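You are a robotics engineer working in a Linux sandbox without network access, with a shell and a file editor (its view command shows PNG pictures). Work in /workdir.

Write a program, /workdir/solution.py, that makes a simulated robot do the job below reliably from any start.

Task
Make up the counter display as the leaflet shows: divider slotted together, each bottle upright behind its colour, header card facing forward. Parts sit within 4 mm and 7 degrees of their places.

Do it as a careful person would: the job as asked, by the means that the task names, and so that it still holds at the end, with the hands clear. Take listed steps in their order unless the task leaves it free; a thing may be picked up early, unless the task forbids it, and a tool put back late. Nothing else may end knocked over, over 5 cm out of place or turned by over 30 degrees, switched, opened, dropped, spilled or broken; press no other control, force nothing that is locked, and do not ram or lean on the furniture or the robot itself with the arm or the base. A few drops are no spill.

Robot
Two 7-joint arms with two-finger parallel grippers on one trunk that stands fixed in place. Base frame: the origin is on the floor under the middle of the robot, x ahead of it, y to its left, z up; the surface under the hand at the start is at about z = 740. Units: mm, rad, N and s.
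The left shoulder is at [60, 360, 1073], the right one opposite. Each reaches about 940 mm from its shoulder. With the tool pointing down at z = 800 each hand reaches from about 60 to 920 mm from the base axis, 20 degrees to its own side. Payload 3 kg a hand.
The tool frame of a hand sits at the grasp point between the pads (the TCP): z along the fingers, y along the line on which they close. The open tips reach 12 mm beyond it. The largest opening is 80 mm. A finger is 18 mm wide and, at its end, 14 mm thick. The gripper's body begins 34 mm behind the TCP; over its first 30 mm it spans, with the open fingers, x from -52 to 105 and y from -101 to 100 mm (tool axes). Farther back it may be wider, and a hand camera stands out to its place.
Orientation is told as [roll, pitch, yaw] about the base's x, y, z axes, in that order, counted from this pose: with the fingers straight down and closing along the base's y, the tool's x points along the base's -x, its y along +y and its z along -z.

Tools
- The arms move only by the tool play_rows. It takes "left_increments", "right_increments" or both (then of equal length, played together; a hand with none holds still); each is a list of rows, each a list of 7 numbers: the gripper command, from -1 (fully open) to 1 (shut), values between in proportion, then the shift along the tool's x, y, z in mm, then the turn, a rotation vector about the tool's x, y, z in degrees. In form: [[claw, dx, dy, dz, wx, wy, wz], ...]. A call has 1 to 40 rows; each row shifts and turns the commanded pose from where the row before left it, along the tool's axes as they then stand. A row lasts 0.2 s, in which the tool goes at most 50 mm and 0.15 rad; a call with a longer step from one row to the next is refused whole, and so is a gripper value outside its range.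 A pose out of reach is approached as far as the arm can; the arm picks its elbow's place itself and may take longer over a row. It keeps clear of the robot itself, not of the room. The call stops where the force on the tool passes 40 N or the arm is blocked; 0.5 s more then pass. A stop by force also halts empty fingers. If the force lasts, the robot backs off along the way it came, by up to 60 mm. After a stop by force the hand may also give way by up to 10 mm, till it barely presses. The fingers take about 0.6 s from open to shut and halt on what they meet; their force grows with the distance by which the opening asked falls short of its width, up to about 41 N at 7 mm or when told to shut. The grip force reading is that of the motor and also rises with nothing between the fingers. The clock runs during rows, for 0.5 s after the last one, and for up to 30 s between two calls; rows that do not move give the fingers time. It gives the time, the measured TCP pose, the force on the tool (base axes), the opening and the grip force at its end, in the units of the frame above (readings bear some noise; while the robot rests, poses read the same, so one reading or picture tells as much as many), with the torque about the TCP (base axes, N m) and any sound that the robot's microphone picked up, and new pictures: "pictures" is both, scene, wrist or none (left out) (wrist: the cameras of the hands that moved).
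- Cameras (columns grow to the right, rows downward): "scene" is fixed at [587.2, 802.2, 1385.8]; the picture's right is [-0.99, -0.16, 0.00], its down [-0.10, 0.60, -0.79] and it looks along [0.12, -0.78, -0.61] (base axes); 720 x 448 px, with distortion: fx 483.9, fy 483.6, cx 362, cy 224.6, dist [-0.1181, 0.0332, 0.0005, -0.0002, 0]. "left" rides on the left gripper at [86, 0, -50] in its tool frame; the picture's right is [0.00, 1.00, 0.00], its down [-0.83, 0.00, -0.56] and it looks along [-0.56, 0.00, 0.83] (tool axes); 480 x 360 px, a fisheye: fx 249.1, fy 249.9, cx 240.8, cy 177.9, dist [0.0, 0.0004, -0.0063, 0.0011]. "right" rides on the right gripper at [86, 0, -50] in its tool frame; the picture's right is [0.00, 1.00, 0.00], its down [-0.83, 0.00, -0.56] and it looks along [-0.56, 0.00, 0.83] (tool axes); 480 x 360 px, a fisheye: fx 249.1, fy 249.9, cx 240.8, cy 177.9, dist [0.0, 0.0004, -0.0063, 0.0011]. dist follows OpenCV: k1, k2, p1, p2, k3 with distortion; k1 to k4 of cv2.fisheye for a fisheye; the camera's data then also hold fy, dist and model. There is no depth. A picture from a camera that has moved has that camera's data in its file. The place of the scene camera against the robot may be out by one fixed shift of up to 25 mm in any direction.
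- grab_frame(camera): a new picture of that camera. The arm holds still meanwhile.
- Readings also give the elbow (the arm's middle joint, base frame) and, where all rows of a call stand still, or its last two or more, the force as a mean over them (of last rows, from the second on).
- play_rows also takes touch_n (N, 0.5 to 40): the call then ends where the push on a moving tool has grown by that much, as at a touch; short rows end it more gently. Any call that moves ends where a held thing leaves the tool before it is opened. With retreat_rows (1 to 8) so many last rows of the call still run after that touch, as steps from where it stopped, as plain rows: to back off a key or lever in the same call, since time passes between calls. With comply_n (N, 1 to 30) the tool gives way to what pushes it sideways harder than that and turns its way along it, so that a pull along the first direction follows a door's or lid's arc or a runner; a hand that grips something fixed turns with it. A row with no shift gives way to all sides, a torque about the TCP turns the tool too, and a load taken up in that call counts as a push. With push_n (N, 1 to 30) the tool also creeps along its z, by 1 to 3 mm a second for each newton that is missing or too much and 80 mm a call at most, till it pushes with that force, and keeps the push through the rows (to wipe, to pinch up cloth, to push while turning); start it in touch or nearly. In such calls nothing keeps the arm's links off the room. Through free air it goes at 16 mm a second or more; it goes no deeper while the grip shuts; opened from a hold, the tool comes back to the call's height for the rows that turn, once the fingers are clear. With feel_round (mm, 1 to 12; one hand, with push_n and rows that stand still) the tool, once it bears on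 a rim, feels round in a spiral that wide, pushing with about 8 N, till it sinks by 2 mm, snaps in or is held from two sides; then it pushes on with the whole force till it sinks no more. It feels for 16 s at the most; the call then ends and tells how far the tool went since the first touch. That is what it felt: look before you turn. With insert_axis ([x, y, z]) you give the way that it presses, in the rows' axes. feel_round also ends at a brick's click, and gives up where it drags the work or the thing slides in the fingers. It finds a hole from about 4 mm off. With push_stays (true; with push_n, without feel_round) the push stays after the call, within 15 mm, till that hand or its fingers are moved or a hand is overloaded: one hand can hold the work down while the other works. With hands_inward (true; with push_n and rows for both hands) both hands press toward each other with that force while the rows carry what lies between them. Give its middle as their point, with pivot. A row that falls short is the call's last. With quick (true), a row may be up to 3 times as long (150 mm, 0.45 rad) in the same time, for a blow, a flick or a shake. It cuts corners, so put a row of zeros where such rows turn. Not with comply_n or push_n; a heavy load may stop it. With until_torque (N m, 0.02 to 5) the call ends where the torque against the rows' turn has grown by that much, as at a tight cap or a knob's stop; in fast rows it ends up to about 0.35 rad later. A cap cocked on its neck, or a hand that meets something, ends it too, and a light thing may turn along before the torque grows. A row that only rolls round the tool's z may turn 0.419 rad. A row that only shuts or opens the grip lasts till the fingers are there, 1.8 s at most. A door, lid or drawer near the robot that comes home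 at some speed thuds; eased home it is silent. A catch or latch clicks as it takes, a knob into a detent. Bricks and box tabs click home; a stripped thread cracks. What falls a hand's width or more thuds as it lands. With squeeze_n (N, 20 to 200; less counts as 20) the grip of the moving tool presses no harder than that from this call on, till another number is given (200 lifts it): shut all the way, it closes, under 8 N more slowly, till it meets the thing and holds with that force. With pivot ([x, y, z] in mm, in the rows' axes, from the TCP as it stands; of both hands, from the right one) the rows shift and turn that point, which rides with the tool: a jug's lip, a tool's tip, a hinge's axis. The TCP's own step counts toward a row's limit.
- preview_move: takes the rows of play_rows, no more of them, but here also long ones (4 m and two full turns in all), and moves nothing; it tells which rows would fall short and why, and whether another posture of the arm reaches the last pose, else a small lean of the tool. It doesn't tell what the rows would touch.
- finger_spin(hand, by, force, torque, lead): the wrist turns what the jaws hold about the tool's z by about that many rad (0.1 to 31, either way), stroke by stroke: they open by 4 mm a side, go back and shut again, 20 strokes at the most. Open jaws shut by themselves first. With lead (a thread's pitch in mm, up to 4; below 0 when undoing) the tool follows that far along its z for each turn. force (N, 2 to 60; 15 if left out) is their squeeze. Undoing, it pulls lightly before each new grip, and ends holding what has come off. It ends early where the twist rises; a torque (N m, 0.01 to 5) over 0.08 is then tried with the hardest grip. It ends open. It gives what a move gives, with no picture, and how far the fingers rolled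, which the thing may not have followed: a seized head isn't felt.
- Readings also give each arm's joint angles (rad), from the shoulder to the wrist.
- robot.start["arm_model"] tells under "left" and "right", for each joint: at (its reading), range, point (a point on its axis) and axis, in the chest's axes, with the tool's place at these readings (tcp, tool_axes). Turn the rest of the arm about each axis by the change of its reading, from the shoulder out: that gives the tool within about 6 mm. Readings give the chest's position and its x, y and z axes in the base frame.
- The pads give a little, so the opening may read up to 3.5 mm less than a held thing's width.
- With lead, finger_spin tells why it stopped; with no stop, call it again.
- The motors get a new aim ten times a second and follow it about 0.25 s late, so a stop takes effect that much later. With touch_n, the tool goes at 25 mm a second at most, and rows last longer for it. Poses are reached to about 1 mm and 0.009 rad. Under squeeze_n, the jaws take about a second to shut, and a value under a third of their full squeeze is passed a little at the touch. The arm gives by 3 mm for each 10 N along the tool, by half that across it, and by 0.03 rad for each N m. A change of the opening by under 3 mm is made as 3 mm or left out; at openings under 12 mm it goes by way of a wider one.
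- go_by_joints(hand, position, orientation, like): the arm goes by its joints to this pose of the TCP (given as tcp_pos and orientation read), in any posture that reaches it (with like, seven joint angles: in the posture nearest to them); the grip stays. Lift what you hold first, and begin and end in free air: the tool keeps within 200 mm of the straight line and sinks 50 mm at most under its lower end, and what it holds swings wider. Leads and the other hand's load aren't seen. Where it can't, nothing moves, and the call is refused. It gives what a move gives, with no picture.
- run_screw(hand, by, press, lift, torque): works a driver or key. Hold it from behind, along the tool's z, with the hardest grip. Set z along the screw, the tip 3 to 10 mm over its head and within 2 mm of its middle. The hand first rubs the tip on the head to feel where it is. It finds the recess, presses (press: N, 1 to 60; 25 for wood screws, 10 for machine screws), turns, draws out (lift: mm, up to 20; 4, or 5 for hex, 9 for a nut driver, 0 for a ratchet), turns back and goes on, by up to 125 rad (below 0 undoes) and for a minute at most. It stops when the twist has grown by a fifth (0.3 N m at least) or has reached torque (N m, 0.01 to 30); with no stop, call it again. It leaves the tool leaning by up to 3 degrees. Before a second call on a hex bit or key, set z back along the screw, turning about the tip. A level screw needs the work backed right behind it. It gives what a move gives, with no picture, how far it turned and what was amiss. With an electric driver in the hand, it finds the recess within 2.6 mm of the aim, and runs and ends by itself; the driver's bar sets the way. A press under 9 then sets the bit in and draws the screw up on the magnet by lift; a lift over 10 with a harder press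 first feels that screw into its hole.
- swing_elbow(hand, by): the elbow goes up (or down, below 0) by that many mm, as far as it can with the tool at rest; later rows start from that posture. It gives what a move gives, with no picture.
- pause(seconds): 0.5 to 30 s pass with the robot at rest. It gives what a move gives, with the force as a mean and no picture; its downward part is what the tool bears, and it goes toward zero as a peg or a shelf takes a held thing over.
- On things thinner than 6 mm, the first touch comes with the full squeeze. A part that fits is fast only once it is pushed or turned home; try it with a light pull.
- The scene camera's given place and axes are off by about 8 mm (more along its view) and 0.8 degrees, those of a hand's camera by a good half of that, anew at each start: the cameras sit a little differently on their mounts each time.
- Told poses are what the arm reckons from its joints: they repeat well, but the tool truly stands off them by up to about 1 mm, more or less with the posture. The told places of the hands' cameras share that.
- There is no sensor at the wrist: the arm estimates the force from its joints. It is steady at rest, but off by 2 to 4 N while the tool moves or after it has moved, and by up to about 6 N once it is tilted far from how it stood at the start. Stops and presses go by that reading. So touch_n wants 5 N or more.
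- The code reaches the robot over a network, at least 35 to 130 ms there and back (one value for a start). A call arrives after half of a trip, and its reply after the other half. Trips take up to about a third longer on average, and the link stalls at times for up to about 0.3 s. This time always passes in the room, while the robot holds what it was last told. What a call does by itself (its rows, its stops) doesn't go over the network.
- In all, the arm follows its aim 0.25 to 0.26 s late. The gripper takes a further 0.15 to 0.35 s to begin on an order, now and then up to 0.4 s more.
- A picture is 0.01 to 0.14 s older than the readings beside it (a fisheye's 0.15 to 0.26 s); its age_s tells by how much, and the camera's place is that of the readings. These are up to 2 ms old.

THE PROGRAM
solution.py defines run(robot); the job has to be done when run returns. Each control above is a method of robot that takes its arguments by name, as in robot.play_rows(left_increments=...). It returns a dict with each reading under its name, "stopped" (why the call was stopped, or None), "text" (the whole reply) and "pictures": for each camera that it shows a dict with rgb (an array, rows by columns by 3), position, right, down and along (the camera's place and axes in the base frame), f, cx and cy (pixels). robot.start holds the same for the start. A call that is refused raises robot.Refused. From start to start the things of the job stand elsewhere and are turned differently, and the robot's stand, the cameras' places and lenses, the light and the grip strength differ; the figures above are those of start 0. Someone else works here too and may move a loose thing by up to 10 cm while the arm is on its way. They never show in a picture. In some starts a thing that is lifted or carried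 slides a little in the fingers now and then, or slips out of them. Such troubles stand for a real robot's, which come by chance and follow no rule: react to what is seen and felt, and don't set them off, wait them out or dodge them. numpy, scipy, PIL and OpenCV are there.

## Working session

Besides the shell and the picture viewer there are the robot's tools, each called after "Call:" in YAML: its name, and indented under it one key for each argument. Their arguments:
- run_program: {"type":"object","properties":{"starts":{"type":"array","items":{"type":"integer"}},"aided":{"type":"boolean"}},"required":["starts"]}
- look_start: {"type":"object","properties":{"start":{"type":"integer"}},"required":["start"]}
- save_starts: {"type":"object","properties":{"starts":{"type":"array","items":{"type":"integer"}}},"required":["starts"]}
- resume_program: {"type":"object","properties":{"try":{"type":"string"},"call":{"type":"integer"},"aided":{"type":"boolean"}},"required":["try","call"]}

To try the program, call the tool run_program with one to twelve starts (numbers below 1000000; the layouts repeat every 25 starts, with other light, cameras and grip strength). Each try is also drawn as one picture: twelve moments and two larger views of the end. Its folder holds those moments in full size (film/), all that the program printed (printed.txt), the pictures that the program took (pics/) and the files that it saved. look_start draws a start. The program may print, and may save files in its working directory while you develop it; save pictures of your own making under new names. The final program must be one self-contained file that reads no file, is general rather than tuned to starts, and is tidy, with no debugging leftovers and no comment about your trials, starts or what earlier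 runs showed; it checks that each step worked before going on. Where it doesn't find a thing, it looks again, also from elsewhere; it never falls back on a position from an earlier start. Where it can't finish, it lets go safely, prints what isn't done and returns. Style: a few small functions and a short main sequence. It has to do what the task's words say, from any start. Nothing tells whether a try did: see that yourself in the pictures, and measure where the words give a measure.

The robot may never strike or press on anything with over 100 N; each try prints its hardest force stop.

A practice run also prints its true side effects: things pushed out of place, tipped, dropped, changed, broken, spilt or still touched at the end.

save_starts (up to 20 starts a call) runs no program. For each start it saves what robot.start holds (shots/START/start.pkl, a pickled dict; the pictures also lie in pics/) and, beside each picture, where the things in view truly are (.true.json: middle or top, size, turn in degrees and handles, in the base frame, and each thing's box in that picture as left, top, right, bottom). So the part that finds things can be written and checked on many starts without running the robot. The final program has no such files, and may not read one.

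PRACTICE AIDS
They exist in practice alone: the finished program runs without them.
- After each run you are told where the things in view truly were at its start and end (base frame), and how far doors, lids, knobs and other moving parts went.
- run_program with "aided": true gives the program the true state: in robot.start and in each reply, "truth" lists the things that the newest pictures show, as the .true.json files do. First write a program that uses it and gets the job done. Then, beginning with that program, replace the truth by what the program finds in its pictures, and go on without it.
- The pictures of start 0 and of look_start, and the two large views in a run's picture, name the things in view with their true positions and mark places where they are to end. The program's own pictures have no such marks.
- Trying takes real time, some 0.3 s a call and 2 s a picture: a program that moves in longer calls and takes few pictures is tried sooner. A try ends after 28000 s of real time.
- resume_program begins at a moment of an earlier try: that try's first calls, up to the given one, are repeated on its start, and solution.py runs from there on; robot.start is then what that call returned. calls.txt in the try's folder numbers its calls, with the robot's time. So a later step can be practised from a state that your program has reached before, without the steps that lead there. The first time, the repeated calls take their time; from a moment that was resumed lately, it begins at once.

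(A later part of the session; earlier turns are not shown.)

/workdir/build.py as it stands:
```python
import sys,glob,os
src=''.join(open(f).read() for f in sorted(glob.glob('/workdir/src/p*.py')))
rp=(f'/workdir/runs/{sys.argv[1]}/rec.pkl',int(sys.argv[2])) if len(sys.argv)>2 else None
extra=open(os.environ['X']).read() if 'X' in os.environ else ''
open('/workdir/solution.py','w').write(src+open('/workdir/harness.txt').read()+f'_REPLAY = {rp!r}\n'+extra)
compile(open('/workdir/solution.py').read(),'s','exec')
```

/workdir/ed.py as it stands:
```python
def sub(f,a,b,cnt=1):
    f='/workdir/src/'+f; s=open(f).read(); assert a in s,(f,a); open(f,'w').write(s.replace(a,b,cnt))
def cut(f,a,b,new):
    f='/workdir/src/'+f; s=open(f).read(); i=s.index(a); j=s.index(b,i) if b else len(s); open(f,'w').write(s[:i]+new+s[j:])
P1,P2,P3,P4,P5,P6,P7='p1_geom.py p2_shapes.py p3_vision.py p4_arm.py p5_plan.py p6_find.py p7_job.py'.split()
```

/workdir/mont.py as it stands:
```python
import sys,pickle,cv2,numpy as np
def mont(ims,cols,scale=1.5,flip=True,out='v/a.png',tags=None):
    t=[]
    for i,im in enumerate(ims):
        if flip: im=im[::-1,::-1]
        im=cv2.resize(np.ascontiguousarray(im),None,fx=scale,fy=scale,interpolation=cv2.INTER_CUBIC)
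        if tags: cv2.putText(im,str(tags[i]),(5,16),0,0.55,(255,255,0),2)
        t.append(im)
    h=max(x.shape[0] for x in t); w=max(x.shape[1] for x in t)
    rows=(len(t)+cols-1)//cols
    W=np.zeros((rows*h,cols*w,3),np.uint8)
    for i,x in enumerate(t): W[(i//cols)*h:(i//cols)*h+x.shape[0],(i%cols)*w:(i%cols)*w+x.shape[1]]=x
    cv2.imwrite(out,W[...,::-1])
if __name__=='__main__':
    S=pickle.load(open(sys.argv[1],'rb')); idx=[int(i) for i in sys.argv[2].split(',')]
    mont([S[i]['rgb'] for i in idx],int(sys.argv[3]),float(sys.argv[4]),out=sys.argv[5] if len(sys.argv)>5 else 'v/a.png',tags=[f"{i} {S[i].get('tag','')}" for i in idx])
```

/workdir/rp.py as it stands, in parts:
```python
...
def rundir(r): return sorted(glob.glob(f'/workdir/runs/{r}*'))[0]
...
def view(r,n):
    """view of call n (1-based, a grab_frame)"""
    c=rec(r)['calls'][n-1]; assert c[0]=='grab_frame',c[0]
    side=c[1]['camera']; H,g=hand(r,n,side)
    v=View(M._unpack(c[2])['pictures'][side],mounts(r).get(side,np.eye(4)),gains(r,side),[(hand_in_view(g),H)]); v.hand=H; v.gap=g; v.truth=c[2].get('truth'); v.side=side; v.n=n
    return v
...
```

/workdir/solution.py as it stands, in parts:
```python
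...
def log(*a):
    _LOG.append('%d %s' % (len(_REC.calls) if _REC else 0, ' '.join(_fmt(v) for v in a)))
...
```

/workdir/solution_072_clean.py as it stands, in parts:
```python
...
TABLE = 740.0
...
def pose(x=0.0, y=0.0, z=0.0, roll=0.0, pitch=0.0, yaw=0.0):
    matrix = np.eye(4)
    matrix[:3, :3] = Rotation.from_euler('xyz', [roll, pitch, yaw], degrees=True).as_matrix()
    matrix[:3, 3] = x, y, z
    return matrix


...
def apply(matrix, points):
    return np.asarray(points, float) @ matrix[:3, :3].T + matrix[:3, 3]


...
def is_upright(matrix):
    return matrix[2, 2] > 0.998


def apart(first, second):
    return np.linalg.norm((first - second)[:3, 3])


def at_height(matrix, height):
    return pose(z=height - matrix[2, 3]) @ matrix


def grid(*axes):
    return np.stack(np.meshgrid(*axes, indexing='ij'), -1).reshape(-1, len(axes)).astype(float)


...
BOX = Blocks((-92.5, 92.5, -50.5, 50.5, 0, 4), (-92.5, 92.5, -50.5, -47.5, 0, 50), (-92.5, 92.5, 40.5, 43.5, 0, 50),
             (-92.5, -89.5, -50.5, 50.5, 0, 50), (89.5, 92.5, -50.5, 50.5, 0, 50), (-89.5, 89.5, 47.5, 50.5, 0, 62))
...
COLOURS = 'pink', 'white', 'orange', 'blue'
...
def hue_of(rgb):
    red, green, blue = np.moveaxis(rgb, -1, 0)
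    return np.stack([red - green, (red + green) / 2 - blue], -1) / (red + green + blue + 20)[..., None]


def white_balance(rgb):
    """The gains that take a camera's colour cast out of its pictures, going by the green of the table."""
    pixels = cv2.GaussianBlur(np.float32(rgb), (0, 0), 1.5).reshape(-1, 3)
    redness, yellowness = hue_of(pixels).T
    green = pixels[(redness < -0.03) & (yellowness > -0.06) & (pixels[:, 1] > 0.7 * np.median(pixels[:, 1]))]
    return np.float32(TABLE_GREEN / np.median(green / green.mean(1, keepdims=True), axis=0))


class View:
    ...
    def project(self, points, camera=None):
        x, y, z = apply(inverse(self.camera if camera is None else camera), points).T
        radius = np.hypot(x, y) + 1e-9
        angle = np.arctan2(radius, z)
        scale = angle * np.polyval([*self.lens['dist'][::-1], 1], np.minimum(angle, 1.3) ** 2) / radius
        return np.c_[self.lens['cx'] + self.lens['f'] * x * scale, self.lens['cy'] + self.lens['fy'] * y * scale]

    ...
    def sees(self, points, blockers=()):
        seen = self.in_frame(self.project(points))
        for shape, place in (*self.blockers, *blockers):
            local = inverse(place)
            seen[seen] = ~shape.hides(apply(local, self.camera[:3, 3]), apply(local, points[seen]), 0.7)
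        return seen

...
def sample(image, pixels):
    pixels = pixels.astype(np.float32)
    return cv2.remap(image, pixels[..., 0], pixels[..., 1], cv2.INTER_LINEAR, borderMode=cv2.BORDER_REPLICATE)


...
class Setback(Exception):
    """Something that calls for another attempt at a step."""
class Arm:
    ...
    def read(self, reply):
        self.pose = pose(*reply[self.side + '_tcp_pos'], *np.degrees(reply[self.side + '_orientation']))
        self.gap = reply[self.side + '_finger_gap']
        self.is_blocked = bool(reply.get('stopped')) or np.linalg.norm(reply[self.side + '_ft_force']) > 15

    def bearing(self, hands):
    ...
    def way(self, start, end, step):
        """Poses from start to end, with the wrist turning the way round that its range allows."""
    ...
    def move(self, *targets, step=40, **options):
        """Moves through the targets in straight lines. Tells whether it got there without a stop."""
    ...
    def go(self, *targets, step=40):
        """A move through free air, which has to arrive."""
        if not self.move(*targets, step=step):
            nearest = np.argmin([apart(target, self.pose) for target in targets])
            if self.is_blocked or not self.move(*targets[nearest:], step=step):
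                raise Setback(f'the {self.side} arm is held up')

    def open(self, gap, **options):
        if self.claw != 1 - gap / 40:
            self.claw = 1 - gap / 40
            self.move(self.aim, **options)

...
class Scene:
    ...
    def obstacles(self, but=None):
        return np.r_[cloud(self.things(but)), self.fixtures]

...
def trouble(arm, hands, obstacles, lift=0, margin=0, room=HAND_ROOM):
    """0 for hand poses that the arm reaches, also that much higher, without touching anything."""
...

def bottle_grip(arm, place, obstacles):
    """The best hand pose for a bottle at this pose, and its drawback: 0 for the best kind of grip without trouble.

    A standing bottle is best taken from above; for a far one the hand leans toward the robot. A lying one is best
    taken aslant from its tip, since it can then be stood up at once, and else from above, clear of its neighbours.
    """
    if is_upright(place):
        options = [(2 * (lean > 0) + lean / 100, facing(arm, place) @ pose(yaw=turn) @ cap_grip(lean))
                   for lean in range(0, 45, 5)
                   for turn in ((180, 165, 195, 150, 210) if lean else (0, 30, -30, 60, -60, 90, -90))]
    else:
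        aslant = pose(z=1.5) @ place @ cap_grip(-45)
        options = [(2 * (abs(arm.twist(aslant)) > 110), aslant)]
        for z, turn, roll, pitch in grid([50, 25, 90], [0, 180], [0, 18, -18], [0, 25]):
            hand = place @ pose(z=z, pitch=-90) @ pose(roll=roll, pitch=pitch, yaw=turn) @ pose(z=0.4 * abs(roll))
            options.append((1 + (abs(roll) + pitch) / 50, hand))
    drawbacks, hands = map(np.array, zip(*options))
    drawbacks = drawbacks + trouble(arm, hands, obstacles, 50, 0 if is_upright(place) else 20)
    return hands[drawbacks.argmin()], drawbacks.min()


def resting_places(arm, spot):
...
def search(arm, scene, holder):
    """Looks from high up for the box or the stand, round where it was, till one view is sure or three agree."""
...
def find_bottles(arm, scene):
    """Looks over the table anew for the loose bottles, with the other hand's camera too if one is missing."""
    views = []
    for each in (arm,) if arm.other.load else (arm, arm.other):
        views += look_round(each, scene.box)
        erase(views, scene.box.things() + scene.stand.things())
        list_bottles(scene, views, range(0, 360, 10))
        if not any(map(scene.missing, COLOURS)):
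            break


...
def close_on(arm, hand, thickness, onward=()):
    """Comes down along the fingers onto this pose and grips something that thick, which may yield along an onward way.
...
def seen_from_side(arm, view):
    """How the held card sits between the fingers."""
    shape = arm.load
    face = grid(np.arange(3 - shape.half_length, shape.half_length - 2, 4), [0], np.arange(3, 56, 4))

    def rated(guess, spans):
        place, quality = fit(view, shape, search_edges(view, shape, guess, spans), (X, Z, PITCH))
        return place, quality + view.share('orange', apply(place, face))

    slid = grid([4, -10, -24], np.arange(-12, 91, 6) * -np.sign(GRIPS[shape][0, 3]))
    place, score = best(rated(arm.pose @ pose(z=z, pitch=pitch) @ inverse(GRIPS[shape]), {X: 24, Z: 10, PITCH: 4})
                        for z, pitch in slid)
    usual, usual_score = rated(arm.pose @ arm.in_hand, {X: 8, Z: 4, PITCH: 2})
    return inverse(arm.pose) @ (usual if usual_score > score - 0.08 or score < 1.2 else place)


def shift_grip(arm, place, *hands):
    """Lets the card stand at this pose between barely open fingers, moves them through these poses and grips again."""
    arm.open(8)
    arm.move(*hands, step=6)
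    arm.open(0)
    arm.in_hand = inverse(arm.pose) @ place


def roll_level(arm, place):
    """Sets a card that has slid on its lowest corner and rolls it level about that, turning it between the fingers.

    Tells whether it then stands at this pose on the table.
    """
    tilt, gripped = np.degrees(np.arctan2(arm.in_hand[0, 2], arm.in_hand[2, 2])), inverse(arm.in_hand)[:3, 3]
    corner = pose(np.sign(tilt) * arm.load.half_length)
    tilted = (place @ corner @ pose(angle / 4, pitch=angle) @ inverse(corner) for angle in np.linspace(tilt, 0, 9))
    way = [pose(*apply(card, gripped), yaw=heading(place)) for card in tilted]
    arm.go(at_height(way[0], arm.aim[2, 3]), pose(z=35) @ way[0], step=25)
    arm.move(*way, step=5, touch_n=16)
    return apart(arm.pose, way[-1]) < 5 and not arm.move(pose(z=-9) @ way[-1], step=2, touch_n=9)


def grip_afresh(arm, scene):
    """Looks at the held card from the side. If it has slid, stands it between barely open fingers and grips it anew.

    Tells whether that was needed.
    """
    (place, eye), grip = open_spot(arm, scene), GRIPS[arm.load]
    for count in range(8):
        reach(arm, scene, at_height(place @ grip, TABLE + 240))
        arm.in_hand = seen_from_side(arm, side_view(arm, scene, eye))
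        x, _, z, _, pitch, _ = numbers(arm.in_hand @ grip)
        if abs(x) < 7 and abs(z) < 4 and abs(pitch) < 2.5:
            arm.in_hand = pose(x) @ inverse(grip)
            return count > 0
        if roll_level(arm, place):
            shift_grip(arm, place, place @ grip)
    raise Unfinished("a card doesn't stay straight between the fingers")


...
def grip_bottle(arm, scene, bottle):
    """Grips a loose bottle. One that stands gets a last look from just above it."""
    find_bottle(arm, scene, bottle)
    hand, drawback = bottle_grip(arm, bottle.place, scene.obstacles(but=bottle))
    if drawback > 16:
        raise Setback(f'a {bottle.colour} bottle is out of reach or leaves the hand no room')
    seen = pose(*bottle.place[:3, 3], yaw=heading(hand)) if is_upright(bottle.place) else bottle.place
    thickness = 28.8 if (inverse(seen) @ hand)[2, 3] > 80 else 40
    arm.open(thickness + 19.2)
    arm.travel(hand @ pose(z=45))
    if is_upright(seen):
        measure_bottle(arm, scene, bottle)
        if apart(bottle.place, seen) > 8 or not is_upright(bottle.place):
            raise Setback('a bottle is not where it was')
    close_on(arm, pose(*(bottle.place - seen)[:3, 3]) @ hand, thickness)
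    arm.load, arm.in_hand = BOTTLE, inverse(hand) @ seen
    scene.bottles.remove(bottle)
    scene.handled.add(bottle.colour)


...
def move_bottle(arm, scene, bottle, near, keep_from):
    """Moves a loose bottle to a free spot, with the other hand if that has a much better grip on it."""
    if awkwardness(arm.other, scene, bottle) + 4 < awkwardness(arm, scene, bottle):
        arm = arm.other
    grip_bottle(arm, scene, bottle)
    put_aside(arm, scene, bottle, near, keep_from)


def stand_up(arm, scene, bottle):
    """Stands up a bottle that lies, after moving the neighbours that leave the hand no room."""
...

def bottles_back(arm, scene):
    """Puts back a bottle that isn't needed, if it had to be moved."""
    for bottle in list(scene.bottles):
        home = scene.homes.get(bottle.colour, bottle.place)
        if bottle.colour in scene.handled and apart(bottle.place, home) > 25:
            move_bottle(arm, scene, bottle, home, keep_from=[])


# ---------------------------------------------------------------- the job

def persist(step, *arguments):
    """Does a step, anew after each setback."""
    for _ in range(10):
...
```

```bash
cd /workdir && W=170 ./lg 073_start284 180 204 all | cut -c1-135 | grep -v " r swing"; echo; W=170 ./lg 073_start284 655 690 all | cut -c1-150 | grep -v swing | head -24; echo;  W=170 ./lg 073_start284 1048 1061 all | cut -c1-170; grep -n "force\b\|passed\|blocked" runs/073_start284/log.txt | cut -c1-220
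```

```text
180   l [570.9 66.1 851.1 -0.1 -0.3 174.0] e [-0.4 -0.0 -0.8 -0.2 -0.5 -0.4] g 3.00 F (-0.50 -1.20 -1.00) 
181   l [709.0 209.1 980.0 0.0 0.0 -55.1] e [2.1 -0.2 -0.6 0.0 0.3 -0.6] g 3.00 F (-0.60 -1.70 -1.00) 
182   r [399.5 -500.2 1060.3 0.1 -0.2 -0.2] e [0.9 0.1 -0.3 -0.1 0.1 0.1] g 79.80 F (-0.70 0.70 -0.70) 
186 from side [-0.7 -0.0 14.8] 1.90 near [0.6 -4.9 1.3] 1.02
187   l [716.9 197.8 814.3 0.0 0.0 -55.1] e [0.9 0.1 -0.8 0.1 0.3 -0.2] g 3.00 F (-1.30 -0.50 -0.70) 
188   l [709.4 208.5 772.2 0.0 0.0 -55.1] e [4.4 -0.1 5.1 0.3 -0.8 -0.3] g 3.00 F (1.20 -4.00 8.20) ASTRAY
189   l [709.0 209.1 980.0 0.0 0.0 -55.1] e [-0.6 1.2 -5.6 -0.2 0.8 -0.1] g 3.00 F (-0.30 -1.00 -1.50) ASTRAY
190   l [709.0 209.1 980.0 0.0 0.0 -55.1] e [0.3 -0.0 0.1 0.0 -0.1 0.2] g 3.00 F (-0.10 0.40 0.00) 
194 from side [-0.8 0.0 12.8] 1.91 near [-0.8 0.0 12.8] 1.89
195   l [715.9 199.3 813.4 0.0 0.0 -55.1] e [0.2 -0.6 0.2 0.0 0.0 0.1] g 3.00 F (-0.70 -1.00 0.60) 
196   l [709.5 208.4 772.2 0.0 0.0 -55.1] e [2.9 -0.4 5.0 0.1 -0.9 -0.0] g 3.00 F (0.40 -4.60 8.50) ASTRAY
197   l [709.0 209.1 980.0 0.0 0.0 -55.1] e [-0.9 0.5 -5.1 -0.4 0.9 0.1] g 3.00 F (-0.80 -0.90 -0.70) ASTRAY
198   l [709.0 209.1 980.0 0.0 0.0 -55.1] e [0.8 -0.2 0.4 0.1 -0.1 0.1] g 1.80 F (-1.10 -0.60 -0.10) 
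202 from side [2.0 -38.5 -80.6] 1.19 near [4.5 1.2 14.2] 0.51
203   l [713.6 202.6 812.8 0.0 0.0 -55.1] e [5.6 4.3 114.9 1.0 -0.9 -0.0] g 3.00 F (0.10 -1.10 -1.60) stopped in row 6 (left hand): the
203 SETBACK the left arm is held up
204   l [641.8 134.0 969.7 0.0 -14.2 174.2] e [-61.6 -56.7 -26.2 11.6 -1.8 98.0] g 0.00 F (-0.10 -0.80 -0.70) stopped in row 5 (left ha
204 SETBACK something slipped out of the left hand

655   r [725.0 -249.2 833.5 0.0 0.0 9.5] e [-0.0 0.1 0.2 -0.1 0.0 0.0] g 26.50 F (-0.80 0.10 -0.50) 
655 set down [692.0 -360.0 833.5 0.0 0.0 0.0]
656   r [692.0 -360.0 859.5 0.0 0.0 0.0] e [-0.8 0.1 -0.1 0.2 0.1 -0.3] g 26.50 F (-1.30 -1.90 -0.80) 
657   r [692.0 -360.0 827.5 0.0 0.0 0.0] e [-0.3 0.0 5.9 0.2 0.1 -0.2] g 26.50 F (-0.20 -0.70 0.30) TOUCH 8
658   r [691.7 -360.0 833.4 0.2 0.1 -0.2] e [-0.0 0.0 0.1 -0.0 0.0 -0.0] g 47.50 F (-0.30 -0.50 0.40) 
659   r [691.8 -360.1 878.4 0.2 0.1 -0.2] e [-0.3 -0.2 -0.0 -0.0 0.0 -0.0] g 47.50 F (-0.50 -0.70 -0.70) 
660   r [691.7 -360.2 990.0 0.2 0.1 -0.2] e [-0.3 0.5 0.4 -0.0 0.0 -0.0] g 47.50 F (-1.10 -0.80 -1.10) 
661   r [691.6 -360.1 990.1 0.2 0.1 -0.2] e [-0.1 0.6 0.1 -0.0 0.0 -0.0] g 47.50 F (-1.10 -0.70 -0.60) 
663   r [827.3 -206.8 930.0 0.0 0.0 11.3] e [0.4 -0.6 -1.3 -0.1 0.1 -0.0] g 47.50 F (0.30 -0.40 0.00) 
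665   bottle orange [843.3 -218.0] 0.31 0.50
665   spot orange up [843.3 -218.0] 0.88 0.00 lying [852.3 -201.8] 1.45 0.80
665 bottle grip [830.6 -178.2 766.8 -18.0 0.0 128.5] 7.51
666   r [827.4 -206.9 929.7 -0.0 0.0 11.3] e [0.3 -0.5 -0.8 -0.1 0.1 -0.0] g 59.50 F (0.30 -0.40 0.20) 
667   r [821.4 -208.3 990.0 -0.1 0.1 11.3] e [0.1 0.1 -0.4 -0.1 0.1 -0.0] g 59.50 F (-0.50 -0.40 -0.20) 
669   r [819.7 -186.8 809.6 -18.0 0.0 128.5] e [-0.9 1.2 -0.3 0.1 0.1 0.2] g 59.50 F (-0.10 -0.50 -0.60) 
670   r [819.8 -186.8 809.6 -18.0 0.0 128.5] e [-1.1 1.2 0.0 0.1 0.1 0.2] g 59.50 F (-0.10 -0.70 -0.40) 
671   r [830.6 -178.2 766.8 -18.0 0.0 128.5] e [-3.0 -0.8 35.1 0.1 0.5 0.2] g 59.50 F (-0.70 -0.10 0.10) TOUCH 3
672   r [813.5 -195.5 843.2 -17.9 0.6 128.6] e [0.3 0.1 0.6 -0.1 -0.0 -0.0] g 59.50 F (-0.60 -2.20 -2.10) 
672 SETBACK a grip missed
673   r [813.4 -195.5 990.0 -17.9 0.5 128.6] e [-0.8 -0.4 1.1 0.1 -0.0 -0.0] g 59.50 F (0.60 -1.70 -1.20) 
674   r [813.5 -195.6 990.3 -17.9 0.5 128.6] e [0.2 -0.3 0.7 0.0 -0.0 -0.0] g 47.50 F (0.60 -1.30 -0.90) 
676   r [827.3 -206.8 930.0 0.0 0.0 11.3] e [0.4 -0.6 0.4 -0.1 0.0 -0.0] g 47.50 F (-0.30 -1.30 -0.30) 
678   bottle orange [844.9 -217.6] 0.34 0.44
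678   spot orange up [844.9 -217.6] 0.89 0.00 lying [852.5 -201.3] 1.46 0.73

1048   l [825.6 435.5 990.0 0.0 0.0 -120.2] e [0.5 -0.3 -0.1 -0.0 0.1 0.1] g 38.20 F (-2.50 -0.40 -1.10) 
1049   l swing [400.0 500.0 1060.0 0.0 0.0 0.0] e [-0.3 -0.1 0.1 -0.1 0.1 0.2] 
1050   r swing [632.0 -235.0 990.0 0.0 0.0 12.3] e [0.1 0.3 0.4 -0.0 0.2 -0.2] 
1051   r [632.0 -235.0 930.0 0.0 0.0 12.3] e [0.2 -0.4 0.4 0.1 -0.3 0.1] g 47.50 F (-0.60 -1.00 0.30) 
1053   bottle purple [632.3 -239.8] 0.76 0.75
1053 bottle grip [632.3 -239.8 833.5 0.0 0.0 11.9] 0.00
1054   r [632.3 -239.8 878.5 0.0 0.0 11.9] e [-0.1 -0.1 0.2 -0.0 -0.1 0.1] g 47.50 F (-0.20 -0.30 0.60) 
1056   bottle purple [632.4 -239.8] 0.73 0.75
1057   r [632.4 -239.8 878.5 0.0 0.0 11.9] e [-0.1 -0.1 -0.1 0.0 0.0 0.1] g 47.50 F (-0.40 -0.10 0.00) 
1058   r [632.4 -239.8 833.5 0.0 0.0 11.9] e [0.2 -0.3 -0.6 0.0 -0.1 0.1] g 47.50 F (-1.10 -0.20 -0.80) 
1059   r [632.4 -239.9 833.4 -0.0 -0.0 11.9] e [0.0 -0.2 -0.5 0.0 -0.1 0.0] g 26.50 F (-1.00 -0.20 -0.90) 
1059 set down [722.0 -180.0 833.5 0.0 0.0 15.3]
1060   r [722.0 -180.0 859.5 0.0 0.0 15.3] e [0.2 0.4 0.0 -0.1 0.0 -0.0] g 17.00 F (0.70 0.20 -0.20) stopped in row 8 (right hand): the held thing left the tool; the comm
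1060 SETBACK the right arm is held up
1061   r [722.1 -179.6 990.0 -0.1 0.0 15.2] e [-0.2 -0.1 -0.6 -0.0 0.0 -0.0] g 0.00 F (0.50 0.10 -0.20) 
1061 STOPPED something slipped out of the right hand
1061 cpu 164.23
71:76   r [602.0 -90.0 827.5 0.0 0.0 26.6] e [-0.0 -0.1 6.1 -0.2 0.0 -0.3] g 26.80 F (0.20 0.00 1.60) stopped in row 9 (right hand): the force on the tool changed by as much as was asked; the commanded pose now lies on t
158:171   l [571.0 65.8 779.4 0.0 -0.1 174.2] e [0.4 -0.1 14.9 0.0 0.5 0.1] g 3.00 F (-0.70 -0.10 0.70) stopped in row 26 (left hand): the force on the tool changed by as much as was asked; the commanded pose now lies on
160:172   l [571.0 65.8 779.4 0.0 -0.1 174.2] e [0.1 -0.7 8.9 0.2 0.2 0.1] g 3.00 F (-1.60 -0.40 0.00) stopped in row 3 (left hand): the force on the tool changed by as much as was asked; the commanded pose now lies on t
163:174   l [571.0 65.8 779.4 0.0 -0.1 174.2] e [-0.3 1.3 4.0 0.1 0.4 -0.1] g 3.00 F (-0.20 -1.30 1.00) stopped in row 3 (left hand): the force on the tool changed by as much as was asked; the commanded pose now lies on 
166:176   l [571.0 65.8 779.4 0.0 -0.1 174.2] e [1.0 -0.1 4.2 -0.5 0.1 0.1] g 3.00 F (-2.30 0.70 3.90) stopped in row 2 (left hand): the force on the tool changed by as much as was asked; the commanded pose now lies on t
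169:178   l [571.0 65.8 779.4 0.0 -0.1 174.2] e [-1.2 -0.7 5.2 0.5 -0.4 0.3] g 3.00 F (0.20 -0.60 0.70) stopped in row 2 (left hand): the force on the tool changed by as much as was asked; the commanded pose now lies on 
192:203   l [713.6 202.6 812.8 0.0 0.0 -55.1] e [5.6 4.3 114.9 1.0 -0.9 -0.0] g 3.00 F (0.10 -1.10 -1.60) stopped in row 6 (left hand): the force on the tool passed its limit at 44 N (the readings are from after the stop
277:322   l [589.0 187.6 747.0 0.0 0.0 -167.9] e [-0.2 0.1 4.3 -0.1 -0.1 0.0] g 75.50 F (-1.40 0.00 -0.40) stopped in row 13 (left hand): the force on the tool changed by as much as was asked; the commanded pose now lies
309:354   l [707.9 194.6 775.8 0.0 0.0 -55.8] e [0.5 0.3 8.1 0.0 -0.1 0.1] g 3.00 F (0.10 0.40 0.50) stopped in row 5 (left hand): the force on the tool changed by as much as was asked; the commanded pose now lies on the
324:369   l [706.7 35.2 770.0 0.0 0.0 14.1] e [0.4 -0.9 5.6 -0.1 0.0 -0.1] g 3.00 F (-1.30 -0.50 0.20) stopped in row 6 (left hand): the force on the tool changed by as much as was asked; the commanded pose now lies on t
366:423   l [657.3 -1.2 770.1 0.0 -0.2 -76.1] e [0.3 0.1 5.6 0.2 -0.1 -0.1] g 3.00 F (-0.80 -0.70 0.20) stopped in row 6 (left hand): the force on the tool changed by as much as was asked; the commanded pose now lies on 
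401:456   l [701.0 10.3 769.4 0.0 -0.2 -77.0] e [0.2 1.1 5.8 0.1 0.3 -0.0] g 3.00 F (0.00 -0.10 1.00) stopped in row 5 (left hand): the force on the tool changed by as much as was asked; the commanded pose now lies on th
436:489   l [615.2 -13.4 770.3 0.0 0.0 -76.5] e [0.2 -0.1 5.6 -0.0 -0.0 0.1] g 3.00 F (-0.10 0.40 0.50) stopped in row 6 (left hand): the force on the tool changed by as much as was asked; the commanded pose now lies on 
487:539   r [637.7 -9.9 832.5 0.0 0.0 -30.7] e [0.7 0.5 5.0 -0.1 0.1 -0.1] g 27.50 F (0.10 -0.40 0.90) stopped in row 5 (right hand): the force on the tool changed by as much as was asked; the commanded pose now lies on 
513:566   r [594.2 -20.4 832.5 0.0 0.0 -30.7] e [-0.1 0.4 5.1 -0.1 -0.1 -0.2] g 26.50 F (-0.50 -0.60 0.00) stopped in row 4 (right hand): the force on the tool changed by as much as was asked; the commanded pose now lies
571:625   r [827.0 -420.0 830.5 0.0 40.0 175.6] e [-4.0 -0.2 3.7 -0.1 -0.0 0.2] g 26.50 F (-0.70 0.00 1.20) stopped in row 9 (right hand): the force on the tool changed by as much as was asked; the commanded pose now lie
587:641   r [632.0 -240.0 827.5 0.0 0.0 11.8] e [0.1 0.4 6.3 -0.1 0.0 -0.1] g 26.50 F (-0.80 -1.10 0.00) stopped in row 9 (right hand): the force on the tool changed by as much as was asked; the commanded pose now lies o
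603:657   r [692.0 -360.0 827.5 0.0 0.0 0.0] e [-0.3 0.0 5.9 0.2 0.1 -0.2] g 26.50 F (-0.20 -0.70 0.30) stopped in row 8 (right hand): the force on the tool changed by as much as was asked; the commanded pose now lies on
618:671   r [830.6 -178.2 766.8 -18.0 0.0 128.5] e [-3.0 -0.8 35.1 0.1 0.5 0.2] g 59.50 F (-0.70 -0.10 0.10) stopped in row 3 (right hand): the force on the tool changed by as much as was asked; the commanded pose now li
637:688   r [831.1 -177.5 766.8 18.0 0.0 -51.9] e [-0.9 0.6 5.0 -0.1 0.3 -0.1] g 59.50 F (1.10 -0.30 0.80) stopped in row 5 (right hand): the force on the tool changed by as much as was asked; the commanded pose now lies
656:705   r [830.7 -177.9 766.8 18.0 0.0 -51.6] e [-0.2 -0.3 3.7 -0.6 0.0 0.1] g 59.50 F (-0.70 -1.10 -1.00) stopped in row 5 (right hand): the force on the tool changed by as much as was asked; the commanded pose now li
675:722   r [830.5 -177.7 766.8 -18.0 0.0 128.4] e [-0.2 -0.6 4.5 0.1 0.2 -0.2] g 59.50 F (1.10 -0.30 1.50) stopped in row 5 (right hand): the force on the tool changed by as much as was asked; the commanded pose now lie
694:739   r [830.7 -177.8 766.8 18.0 0.0 -51.8] e [-1.6 -0.0 4.1 -0.3 0.0 0.4] g 59.50 F (0.40 0.30 2.80) stopped in row 5 (right hand): the force on the tool passed its limit at 40 N (the readings are from after the sto
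717:759   r [590.3 -417.2 760.8 18.0 0.0 -37.7] e [0.6 2.7 8.7 0.3 0.1 -0.1] g 37.20 F (-0.30 0.40 -1.00) stopped in row 7 (right hand): the force on the tool passed its limit at 40 N (the readings are from after the sto
735:775   r [645.8 -449.1 830.3 0.0 -45.0 -37.3] e [4.6 0.5 4.1 0.1 -0.1 0.1] g 26.50 F (-0.50 0.00 0.60) stopped in row 9 (right hand): the force on the tool changed by as much as was asked; the commanded pose now lies 
759:797   r [626.1 237.8 760.2 -18.0 25.0 179.9] e [-1.8 -1.5 5.1 -0.1 0.3 0.3] g 27.50 F (1.10 -0.80 0.90) stopped in row 8 (right hand): the force on the tool changed by as much as was asked; the commanded pose now lie
777:813   r [601.0 208.9 830.3 -0.0 -45.0 46.4] e [13.4 -0.0 13.6 0.0 0.2 0.2] g 26.00 F (1.80 -0.30 0.00) stopped in row 6 (right hand): the force on the tool changed by as much as was asked; the commanded pose now lies
800:838   r [681.4 1.0 832.5 0.0 0.0 -30.7] e [-0.4 0.7 5.1 0.1 0.0 -0.0] g 27.80 F (0.10 0.10 0.50) stopped in row 5 (right hand): the force on the tool changed by as much as was asked; the commanded pose now lies on th
826:865   r [725.4 12.9 832.5 0.0 0.0 -30.7] e [0.0 0.6 5.0 -0.1 0.1 -0.0] g 26.80 F (0.10 0.00 -0.20) stopped in row 5 (right hand): the force on the tool changed by as much as was asked; the commanded pose now lies on 
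868:912   r [669.7 46.7 832.5 0.0 0.0 -30.6] e [-0.4 0.2 4.9 -0.1 -0.1 -0.1] g 26.50 F (-0.50 -1.30 -0.20) stopped in row 5 (right hand): the force on the tool changed by as much as was asked; the commanded pose now lies
894:939   r [586.0 21.9 832.5 0.0 0.0 -30.6] e [0.2 -0.3 10.2 0.0 0.0 0.2] g 26.50 F (-0.20 -1.70 0.80) stopped in row 2 (right hand): the force on the tool changed by as much as was asked; the commanded pose now lies on
921:967   r [627.1 34.6 832.5 0.0 0.0 -30.6] e [0.1 0.5 5.4 -0.2 -0.1 -0.1] g 26.50 F (0.80 0.40 0.20) stopped in row 5 (right hand): the force on the tool changed by as much as was asked; the commanded pose now lies on 
947:994   r [715.5 55.9 832.5 0.0 0.0 -30.7] e [0.3 0.5 5.7 0.0 0.1 -0.4] g 26.50 F (-0.40 -0.30 0.40) stopped in row 5 (right hand): the force on the tool changed by as much as was asked; the commanded pose now lies on 
976:1022   l [706.2 -21.2 880.3 0.0 -0.0 -165.9] e [-0.1 0.2 6.3 0.3 0.1 0.2] g 3.00 F (-1.00 -0.30 -0.40) stopped in row 6 (left hand): the force on the tool changed by as much as was asked; the commanded pose now lies 
```

```bash
cd /workdir && cat > fix1.py <<'EOF'
from ed import *
# stop by a slip is no blockage
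sub(P4,"""        self.is_blocked = bool(reply.get('stopped')) or np.linalg.norm(reply[self.side + '_ft_force']) > 15
""","""        was_stopped = bool(reply.get('stopped')) and 'left the tool' not in reply['stopped']
        self.is_blocked = was_stopped or np.linalg.norm(reply[self.side + '_ft_force']) > 15
""")
# regrip
sub(P7,"usual if usual_score > score - 0.08 or score < 1.2 else place","usual if usual_score > score - (0.08 if score > 1.2 else 0.4) else place")
sub(P7,"""    arm.move(*hands, step=6)
    arm.open(0)
""","""    if not arm.move(*hands, step=6):
        arm.move(hands[-1], step=6)
    arm.open(0)
""")
sub(P7,"""    arm.go(at_height(way[0], arm.aim[2, 3]), pose(z=35) @ way[0], step=25)
    arm.move(*way, step=5, touch_n=16)
    return apart(arm.pose, way[-1]) < 5 and not arm.move(pose(z=-9) @ way[-1], step=2, touch_n=9)
""","""    arm.go(at_height(way[0], arm.aim[2, 3]), step=25)
    if arm.move(pose(z=35) @ way[0], step=5, touch_n=9):
        arm.move(*way, step=5, touch_n=16)
    return apart(arm.pose, way[-1]) < 9 and not arm.move(pose(z=-12) @ way[-1], step=2, touch_n=9)
""")
sub(P7,"if abs(x) < 7 and abs(z) < 4 and abs(pitch) < 2.5:","if abs(x) < 7 and -3.5 < z < 2 and abs(pitch) < 2.5:")
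# another grip after a miss
sub(P5,"def bottle_grip(arm, place, obstacles):","def bottle_grip(arm, place, obstacles, tried=()):")
sub(P5,"""    drawbacks = drawbacks + trouble(arm, hands, obstacles, 50, 0 if is_upright(place) else 20)
""","""    drawbacks = drawbacks + trouble(arm, hands, obstacles, 50, 0 if is_upright(place) else 20)
    for hand in tried:
        drawbacks += 3 * (np.linalg.norm((hands - hand) @ (0, 0, 100, 1), axis=1) < 15)
""")
sub(P7,"    hand, drawback = bottle_grip(arm, bottle.place, scene.obstacles(but=bottle))\n","    hand, drawback = bottle_grip(arm, bottle.place, scene.obstacles(but=bottle), scene.tried_grips)\n")
sub(P7,"""            raise Setback('a bottle is not where it was')
    close_on(""","""            raise Setback('a bottle is not where it was')
    else:
        scene.tried_grips.append(hand)
    close_on(""")
sub(P6,"        if not any(map(scene.missing, COLOURS)):\n            break","        if not any(map(scene.missing, (*COLOURS, *scene.homes))):\n            break")
cut(P7,"def bottles_back(arm, scene):","# ---------------------------------------------------------------- the job",'''def bottles_back(arm, scene):
    """Looks after the bottle that isn't needed: stands it up if it has fallen, and puts it back if it was moved."""
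    if scene.homes:
        find_bottles(arm, scene)
    for bottle in [each for each in scene.bottles if each.colour in scene.homes]:
        if not is_upright(bottle.place):
            stand_up(arm, scene, bottle)
        if bottle.colour in scene.handled and apart(bottle.place, scene.homes[bottle.colour]) > 25:
            move_bottle(arm, scene, bottle, scene.homes[bottle.colour], keep_from=[])


''')
EOF
python fix1.py && python final.py && grep -h "from side" runs/0[5-7]*/log.txt | awk '{gsub(/[\[\]]/,""); if ($7>1.6 && $6<2.5 && $6>-2.5) print int($5+100.5)-100}' | sort -n | uniq -c | tr '\n' ';'; cat harness.txt | head -70; cat xh.txt; cat inj
```

```text
unused ['run']
lines 2248 False
      1 -16;      1 -15;      5 -13;      3 -12;      2 -11;      1 -10;     10 -1;     17 0;      2 1;      1 4;      1 7;
# ======== dev harness
import pickle as _pickle, traceback as _tb, time as _time
np.set_printoptions(suppress=True, linewidth=250, precision=2)
_LOG = []
_REC = None
def _fmt(a):
    if isinstance(a, (float, np.floating)): return '%.2f' % a
    if isinstance(a, np.ndarray): return '[' + ' '.join('%.1f' % v if abs(v) >= 1 or a.ndim == 1 and len(a) in (2, 3, 6) else '%.2f' % v for v in a.ravel()) + ']'
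    if isinstance(a, (list, tuple)): return '(' + ' '.join(_fmt(v) for v in a) + ')'
    return str(a)
import warnings as _w; _w.filterwarnings('ignore', 'Gimbal')
def log(*a):
    _LOG.append('%d %s' % (len(_REC.calls) if _REC else 0, ' '.join(_fmt(v) for v in a)))
def snap(arm):
    arm.robot.grab_frame(camera=arm.side)
    log('snap')
def _pack(reply):
    r = dict(reply); r.pop('text', None) if not r.get('stopped') else None
    r['pictures'] = {k: {**p, 'rgb': cv2.imencode('.png', p['rgb'], [cv2.IMWRITE_PNG_COMPRESSION, 1])[1].tobytes()} for k, p in (r.get('pictures') or {}).items()}
    return r
def _unpack(r):
    r = dict(r)
    r['pictures'] = {k: {**p, 'rgb': cv2.imdecode(np.frombuffer(p['rgb'], np.uint8), 1)} for k, p in r['pictures'].items()}
    return r
class _End(BaseException):
    pass
class _Recorder:
    def __init__(self, robot, old=None, upto=0):
        self.robot, self.old, self.upto, self.calls = robot, old, upto, []
        self.Refused = robot.Refused if robot else type('Refused', (Exception,), {})
        self.start = _unpack(old['start']) if old else robot.start
    def __getattr__(self, name):
        def call(**kw):
            n = len(self.calls)
            if n < self.upto:
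                c = self.old['calls'][n]
                assert c[0] == name, (n, c[0], name)
                self.calls.append(c)
                reply = _unpack(c[2])
            else:
                if self.robot is None: raise _End()
                reply = getattr(self.robot, name)(**kw)
                self.calls.append((name, kw, _pack(reply)))
            if 'ound' in reply.get('text', '') and 'sound' in reply.get('text', '').lower(): log('SOUND', [l for l in reply['text'].split('\n') if 'sound' in l.lower()])
            return reply
        return call
_run = run
def run(robot):
    global _REC
    old = _pickle.load(open(_REPLAY[0], 'rb')) if _REPLAY else None
    _REC = _Recorder(robot, old, _REPLAY[1] if _REPLAY else 0)
    t0 = _time.process_time()
    try:
        _run(_REC)
    except Exception:
        log(_tb.format_exc()); print(_tb.format_exc()[-60:])
    finally:
        log('cpu', _time.process_time() - t0)
        open('log.txt', 'w').write('\n'.join(_LOG) + '\n')
        _pickle.dump({'start': _pack(_REC.start), 'calls': _REC.calls}, open('rec.pkl', 'wb'))
# repeated forced drops of held cards (practice only)
import random as _random
_N = [0]; _COUNT = {}; _LIMIT = 1; _WHICH = ('header',); _SEED = 0; _FRACTION = (0.3, 1.3)
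def tru(arm, key):
    key = {'h': 'header', 'l': 'long', 's': 'short'}[key[0]]
    r = arm.robot.grab_frame(camera='scene'); ts = [t for t in r.get('truth') or [] if key in t['name']]
    if ts: log('truth', [(np.array(t['centre']), t['yaw'], t['tilt']) for t in ts])
_insert = insert_card
def insert_card(arm, scene, name):
    if name not in _WHICH or _COUNT.get(name, 0) >= _LIMIT: return _insert(arm, scene, name)
    _N[0] += 1; _COUNT[name] = _COUNT.get(name, 0) + 1; _random.seed(_SEED * 100 + _N[0] + 1000 * int(scene.stand.home[0, 3] / 5)); f = _random.uniform(*_FRACTION)
    local = easiest(arm, scene, arm.load, card_places(name))
    target = lookout(arm, scene.box.place @ local)
    arm.other.park(); path = [arm.aim]
    for t in (*low_way(arm, scene, target), target): path += arm.way(path[-1], t, 25)
    k = min(int(f * len(path)), len(path) - 1); tilt = pose(pitch=-np.sign(GRIPS[arm.load][0, 3]) * _random.choice((0, 1, 1)) * _random.uniform(0, 25 if arm.load is HEADER else 45))
    arm.go(*path[1:k + 1], pose(z=8) @ path[k] @ tilt, step=25)
    arm.load = None; arm.claw = 0.7
    arm.move(path[min(k + 1, len(path) - 1)] @ tilt, step=6); arm.robot.pause(seconds=1); arm.rise(arm.aim[2, 3] + 60)
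    log('FORCED', name, f, numbers(inverse(scene.box.place) @ arm.last_held)); tru(arm, name)
    raise Setback('forced')
def persist(step, *arguments):
    for _ in range(10 + 3 * _LIMIT):
        try: return step(*arguments)
        except Setback as setback: reason = setback; log('SETBACK', setback)
    raise Unfinished(reason)
#!/bin/bash
# inj RUN N "python overrides" harness files...
d=$(ls -d /workdir/runs/$1* | head -1); n=$2; o=$3; shift 3
(cat inject.txt "$@"; echo "_FROM = ('$d', $n)"; echo -e "$o") > xx.txt
X=xx.txt python build.py $(basename $d) $n && echo $(basename $d) $n
```

```bash
cd /workdir && python - <<'EOF'
from ed import *
sub(P7,"""    if scene.homes:
        find_bottles(arm, scene)
""","""    if arm.load or not scene.homes:
        return
    find_bottles(arm, scene)
""")
EOF
python build.py; cat rp.py; cat inject.txt; grep -l "long strip doesn't stand\|long strip isn't in its place" runs/*/log.txt
```

```text
"""offline replay helpers"""
import sys,glob,pickle,types,numpy as np,cv2
from mont import mont
def module(src=None):
    src=src or ''.join(open(f).read() for f in sorted(glob.glob('/workdir/'+__import__('os').environ.get('SRC','src')+'/p*.py')))+open('/workdir/harness.txt').read()+'_REPLAY=None\n'
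    m=types.ModuleType('sol'); exec(compile(src,'sol','exec'),m.__dict__); return m
M=module()
globals().update({k:v for k,v in M.__dict__.items() if not k.startswith('__')})
def rundir(r): return sorted(glob.glob(f'/workdir/runs/{r}*'))[0]
_c={}
def rec(r):
    if r not in _c: _c.clear(); _c[r]=pickle.load(open(rundir(r)+'/rec.pkl','rb'))
    return _c[r]
def mounts(r):
    out=[]
    for l in open(rundir(r)+'/log.txt'):
        if ' mount [' in l: out.append(pose(*map(float,l.split('[')[1].split(']')[0].split())))
    return dict(zip(('right','left'),out))
def hand(r,n,side):
    for c in rec(r)['calls'][:n][::-1]:
        if side+'_tcp_pos' in c[2]: return pose(*c[2][side+'_tcp_pos'],*np.degrees(c[2][side+'_orientation'])),c[2][side+'_finger_gap']
_g={}
def gains(r,side):
    if (r,side) not in _g: _g[r,side]=white_balance(M._unpack(rec(r)['start'])['pictures'][side]['rgb'])
    return _g[r,side]
def view(r,n):
    """view of call n (1-based, a grab_frame)"""
    c=rec(r)['calls'][n-1]; assert c[0]=='grab_frame',c[0]
    side=c[1]['camera']; H,g=hand(r,n,side)
    v=View(M._unpack(c[2])['pictures'][side],mounts(r).get(side,np.eye(4)),gains(r,side),[(hand_in_view(g),H)]); v.hand=H; v.gap=g; v.truth=c[2].get('truth'); v.side=side; v.n=n
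    return v
def frames(r,a=0,b=9999): return [i+1 for i,c in enumerate(rec(r)['calls']) if c[0]=='grab_frame' and a<=i+1<=b]
def overlay(v,items,scale=3,crop=True,blockers=(),pad=15,draw=True):
    im=cv2.resize(v.rgb.clip(0,255).astype(np.uint8),None,fx=scale,fy=scale,interpolation=cv2.INTER_CUBIC); al=[]
    for k,(sh,pl) in enumerate(items):
        p,_=v.outline(sh,pl,blockers)
        if not len(p): continue
        uv=(v.project(apply(pl,p))+0.5)*scale-0.5; al.append(uv)
        if draw:
          for u in uv: cv2.circle(im,(int(u[0]*16),int(u[1]*16)),16,[(255,0,0),(0,255,255),(255,0,255)][k%3],-1,cv2.LINE_AA,4)
    if crop and al:
        al=np.concatenate(al); a=np.maximum(al.min(0)-pad*scale,0).astype(int); b=(al.max(0)+pad*scale).astype(int); im=im[a[1]:b[1],a[0]:b[0]]
    return im
def show(r,ns,cols=3,scale=1,crop=None):
    ims=[view(r,n).rgb.clip(0,255).astype(np.uint8) for n in ns]
    if crop: ims=[im[crop[1]:crop[3],crop[0]:crop[2]] for im in ims]
    mont(ims,cols,scale,True,'/workdir/v/a.png',ns)
def truth(r,n,key):
    return [(t['name'],t['centre'],t['yaw'],t['tilt']) for t in rec(r)['calls'][n-1][2].get('truth') or [] if key in t['name']]
if __name__=='__main__':
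    a=sys.argv; ns=[int(x) for x in a[2].split(',')] if '-' not in a[2] else frames(a[1],*map(int,a[2].split('-')))
    show(a[1],ns,int(a[3]) if len(a)>3 else 3,float(a[4]) if len(a)>4 else 1,list(map(int,a[5].split(','))) if len(a)>5 else None)
def state(r,n):
    """(left,right,scene) of the run's own program after n calls, recast into the current code's classes"""
    src=open(rundir(r)+'/solution.py').read(); m=module(src); old=rec(r); got={}
    f=m.make_up_display
    def g(l,rr,sc): got['s']=l,rr,sc; f(l,rr,sc)
    m.make_up_display=g; m._REC=m._Recorder(None,old,n)
    try: m._run(m._REC)
    except m._End: pass
    l,rr,o=got['s']; sc=Scene()
    for a,b in((sc.box,o.box),(sc.stand,o.stand)): a.place,a.home,a.settled,a.parts=b.place,b.home,b.settled,b.parts
    sc.bottles=[Bottle(b.colour,b.place) for b in o.bottles]; sc.labels,sc.spots,sc.fixtures=o.labels,o.spots,o.fixtures
    return sc

def live(r,n):
    """(module,left,right,scene) of the current sources replayed over run r for n calls; cached"""
    import os
    f=f'/workdir/lv_{r}_{n}.pk'
    if not os.path.exists(f):
        m=module(open(rundir(r)+'/solution.py').read()); got={}; fn=m.make_up_display
        def g(*a): got['s']=a; fn(*a)
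        m.make_up_display=g; m._REC=m._Recorder(None,rec(r),n); m.print=lambda *a:None
        try: m._run(m._REC)
        except m._End: pass
        l,rr,o=got['s']; nm={id(getattr(m,k)):k for k in ('SHORT','LONG','HEADER','BOTTLE')}
        arms=[{**{k:getattr(a,k) for k in ('side','outward','shoulder','aside','mount','gains','claw','in_hand','pose','gap','aim','last_held')},'load':nm.get(id(a.load))} for a in (l,rr)]
        hs=[{k:getattr(h,k) for k in ('place','home','settled','parts','shifted')} for h in (o.box,o.stand)]
        pickle.dump((arms,hs,[(b.colour,b.place) for b in o.bottles],{k:getattr(o,k) for k in ('slots','misses','handled','homes','labels','spots','fixtures','bounds','edge','end')}),open(f,'wb'))
    arms,hs,bs,rest=pickle.load(open(f,'rb')); out=[]
    for d in arms:
        a=Arm.__new__(Arm); a.__dict__.update(d); a.load=getattr(M,d['load']) if d['load'] else None; out.append(a)
    out[0].other,out[1].other=out[1],out[0]; sc=Scene(); sc.__dict__.update(rest); sc.box.__dict__.update(hs[0]); sc.stand.__dict__.update(hs[1]); sc.bottles=[Bottle(*b) for b in bs]
    return out[0],out[1],sc
def planview(sc,extra=()):
    im=np.full((700,1300,3),255,np.uint8); f=lambda p:(int(650-p[1]),int(1050-p[0]))
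    for p in sc.obstacles(): cv2.circle(im,f(p),1,(0,0,255) if p[2]>785 else (0,160,0),-1)
    cv2.line(im,f((sc.edge,sc.end)),f((sc.edge,-650)),(0,0,0)); cv2.line(im,f((sc.edge,sc.end)),f((1100,sc.end)),(0,0,0))
    for p,c in extra: cv2.circle(im,f(p),3,c,-1)
    return im
# take over the state of an earlier run's own program at a call (practice only)
import types as _types
def _inject(left, right, scene, path, n):
    m = _types.ModuleType('old'); exec(compile(open(path + '/solution.py').read(), 'old', 'exec'), m.__dict__)
    old, got, f = _pickle.load(open(path + '/rec.pkl', 'rb')), {}, m.make_up_display
    def g(*a): got['s'] = a; f(*a)
    m.make_up_display = g; m._REC = m._Recorder(None, old, n)
    m.print = lambda *a: None
    try: m._run(m._REC)
    except m._End: pass
    shapes = {id(getattr(m, k)): globals()[k] for k in ('SHORT', 'LONG', 'HEADER', 'BOTTLE')}
    for new, was in zip((left, right), got['s']):
        for k in ('mount', 'gains', 'claw', 'in_hand', 'pose', 'gap', 'aim'): setattr(new, k, getattr(was, k))
        new.last_held = getattr(was, 'last_held', got['s'][0].pose); new.load = shapes.get(id(was.load))
    o = got['s'][2]
    for a, b in ((scene.box, o.box), (scene.stand, o.stand)): a.place, a.home, a.settled, a.parts, a.shifted = b.place, b.home, b.settled, b.parts, b.shifted
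    scene.bottles = [Bottle(b.colour, b.place) for b in o.bottles]
    for k in ('slots', 'misses', 'handled', 'homes', 'labels', 'spots', 'fixtures', 'bounds'): setattr(scene, k, getattr(o, k))
    left_y = max(o.stand.home[1, 3], (o.stand.home @ pose(0, 110))[1, 3], (o.stand.home @ pose(0, -110))[1, 3])
    scene.edge, scene.end = table_corner([View(_unpack(c[2])['pictures'][a.side], a.mount, a.gains, []) for c in old['calls'][:60] for a in (left, right) if c[0] == 'grab_frame' and c[1]['camera'] == a.side], scene.spots[0, 0], left_y); log('edge', scene.edge, scene.end)
    scene.spots = grid(np.unique(scene.spots[:, 0]), np.arange(scene.spots[0, 1], scene.end - 70, 15))
    _REC.calls[:] = old['calls'][:n]
def make_up_display(left, right, scene):
    _inject(left, right, scene, *_FROM); _AFTER(left, right, scene)
    for name in ('long strip', 'short strip 1', 'short strip 2', 'short strip 3'):
        if name not in scene.box.parts: persist(put_card, left, scene, name)
    for row in range(len(ROWS)):
        if any((row, c) not in scene.box.parts for c in range(4)): fill_row(right, scene, row)
    persist(put_card, left, scene, 'header')
_AFTER = lambda *a: None
runs/021_start3/log.txt
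runs/025_start17/log.txt
runs/031_start3/log.txt
runs/037_start28/log.txt
runs/040_start40/log.txt
runs/042_start205/log.txt
runs/043_start205/log.txt
runs/044_start204/log.txt
runs/044_start211/log.txt
runs/045_start219/log.txt
runs/064_start249/log.txt
runs/073_start285/log.txt
```

```bash
cd /workdir && cat > t77.py <<'EOF'
from rp import *
import re,os
def floor(v,box):
    pts=apply(box,grid(np.arange(-80,81,4),np.arange(-42,36,3),[6])); pts=pts[v.sees(pts,[(BOX,box)])]
    wall=apply(box,np.r_[grid(np.arange(-80,81,4),[-47,40],[15,25,35]),grid([-89,89],np.arange(-40,36,4),[15,25,35])]); wall=wall[v.sees(wall,[(BOX,box)])]
    if len(pts)<200: return None
    h=hue_of(sample(v.smooth,v.project(pts)[None])[0]); w=hue_of(sample(v.smooth,v.project(wall)[None])[0])
    return len(pts), round(float(sample(v.masks['brown'],v.project(pts)[None]).mean()),2), (np.percentile(h[:,1],[25,50])*100).round(), (np.median(w[:,1])*100).round()
for r in ['073_start285','021_start3','025_start17','037_start28','040_start40','042_start205','044_start204','044_start211','045_start219','064_start249']:
    L=open(rundir(r)+'/log.txt').read().split('\n'); out=[]
    for i,l in enumerate(L):
        m=re.match(r'(\d+) confirm box \[(\S+) (\S+) (\S+)\]',l)
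        if not m: continue
        n=int(m[1]); nxt=' '.join(L[i+1:i+5]); q=re.search(r'^\d+ find_card long strip .* (\S+)$',L[i+1])
        bad=("doesn't stand" in nxt) or (q and float(q[1])<0.3)
        if bad and len(out)<2:
            try: v=view(r,n)
            except Exception as e: continue
            out.append((n,floor(v,pose(float(m[2]),float(m[3]),TABLE,yaw=float(m[4])))))
    print(r,out,flush=True)
r='073_start285'; print(floor(view(r,352),pose(648.3,30.1,TABLE,yaw=-118.2)))
for s in range(276,287):
    r=f'073_start{s}'; L=open(rundir(r)+'/log.txt').read().split('\n')
    i=[i for i,l in enumerate(L) if 'looks right' in l][0]; m=re.match(r'(\d+) confirm box \[(\S+) (\S+) (\S+)\]',L[i-1])
    if m: print(r,'empty',floor(view(r,int(m[1])),pose(float(m[2]),float(m[3]),TABLE,yaw=float(m[4]))),flush=True)
EOF
python t77.py 2>&1 | sed 's/array//g; s/np.float32//g; s/, dtype=float32//g' | cut -c1-160
```

```text
Traceback (most recent call last):
  File "/workdir/t77.py", line 19, in <module>
    out.append((n,floor(v,pose(float(m[2]),float(m[3]),TABLE,yaw=float(m[4])))))
                  ~~~~~^^^^^^^^^^^^^^^^^^^^^^^^^^^^^^^^^^^^^^^^^^^^^^^^^^^^^^^
  File "/workdir/t77.py", line 7, in floor
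    h=hue_of(sample(v.smooth,v.project(pts)[None])[0]); w=hue_of(sample(v.smooth,v.project(wall)[None])[0])
                                                                 ~~~~~~^^^^^^^^^^^^^^^^^^^^^^^^^^^^^^^^
  File "sol", line 351, in sample
cv2.error: OpenCV(4.12.0) /io/opencv/modules/imgproc/src/imgwarp.cpp:1703: error: (-215:Assertion failed) !_map1.empty() in function 'remap'
```

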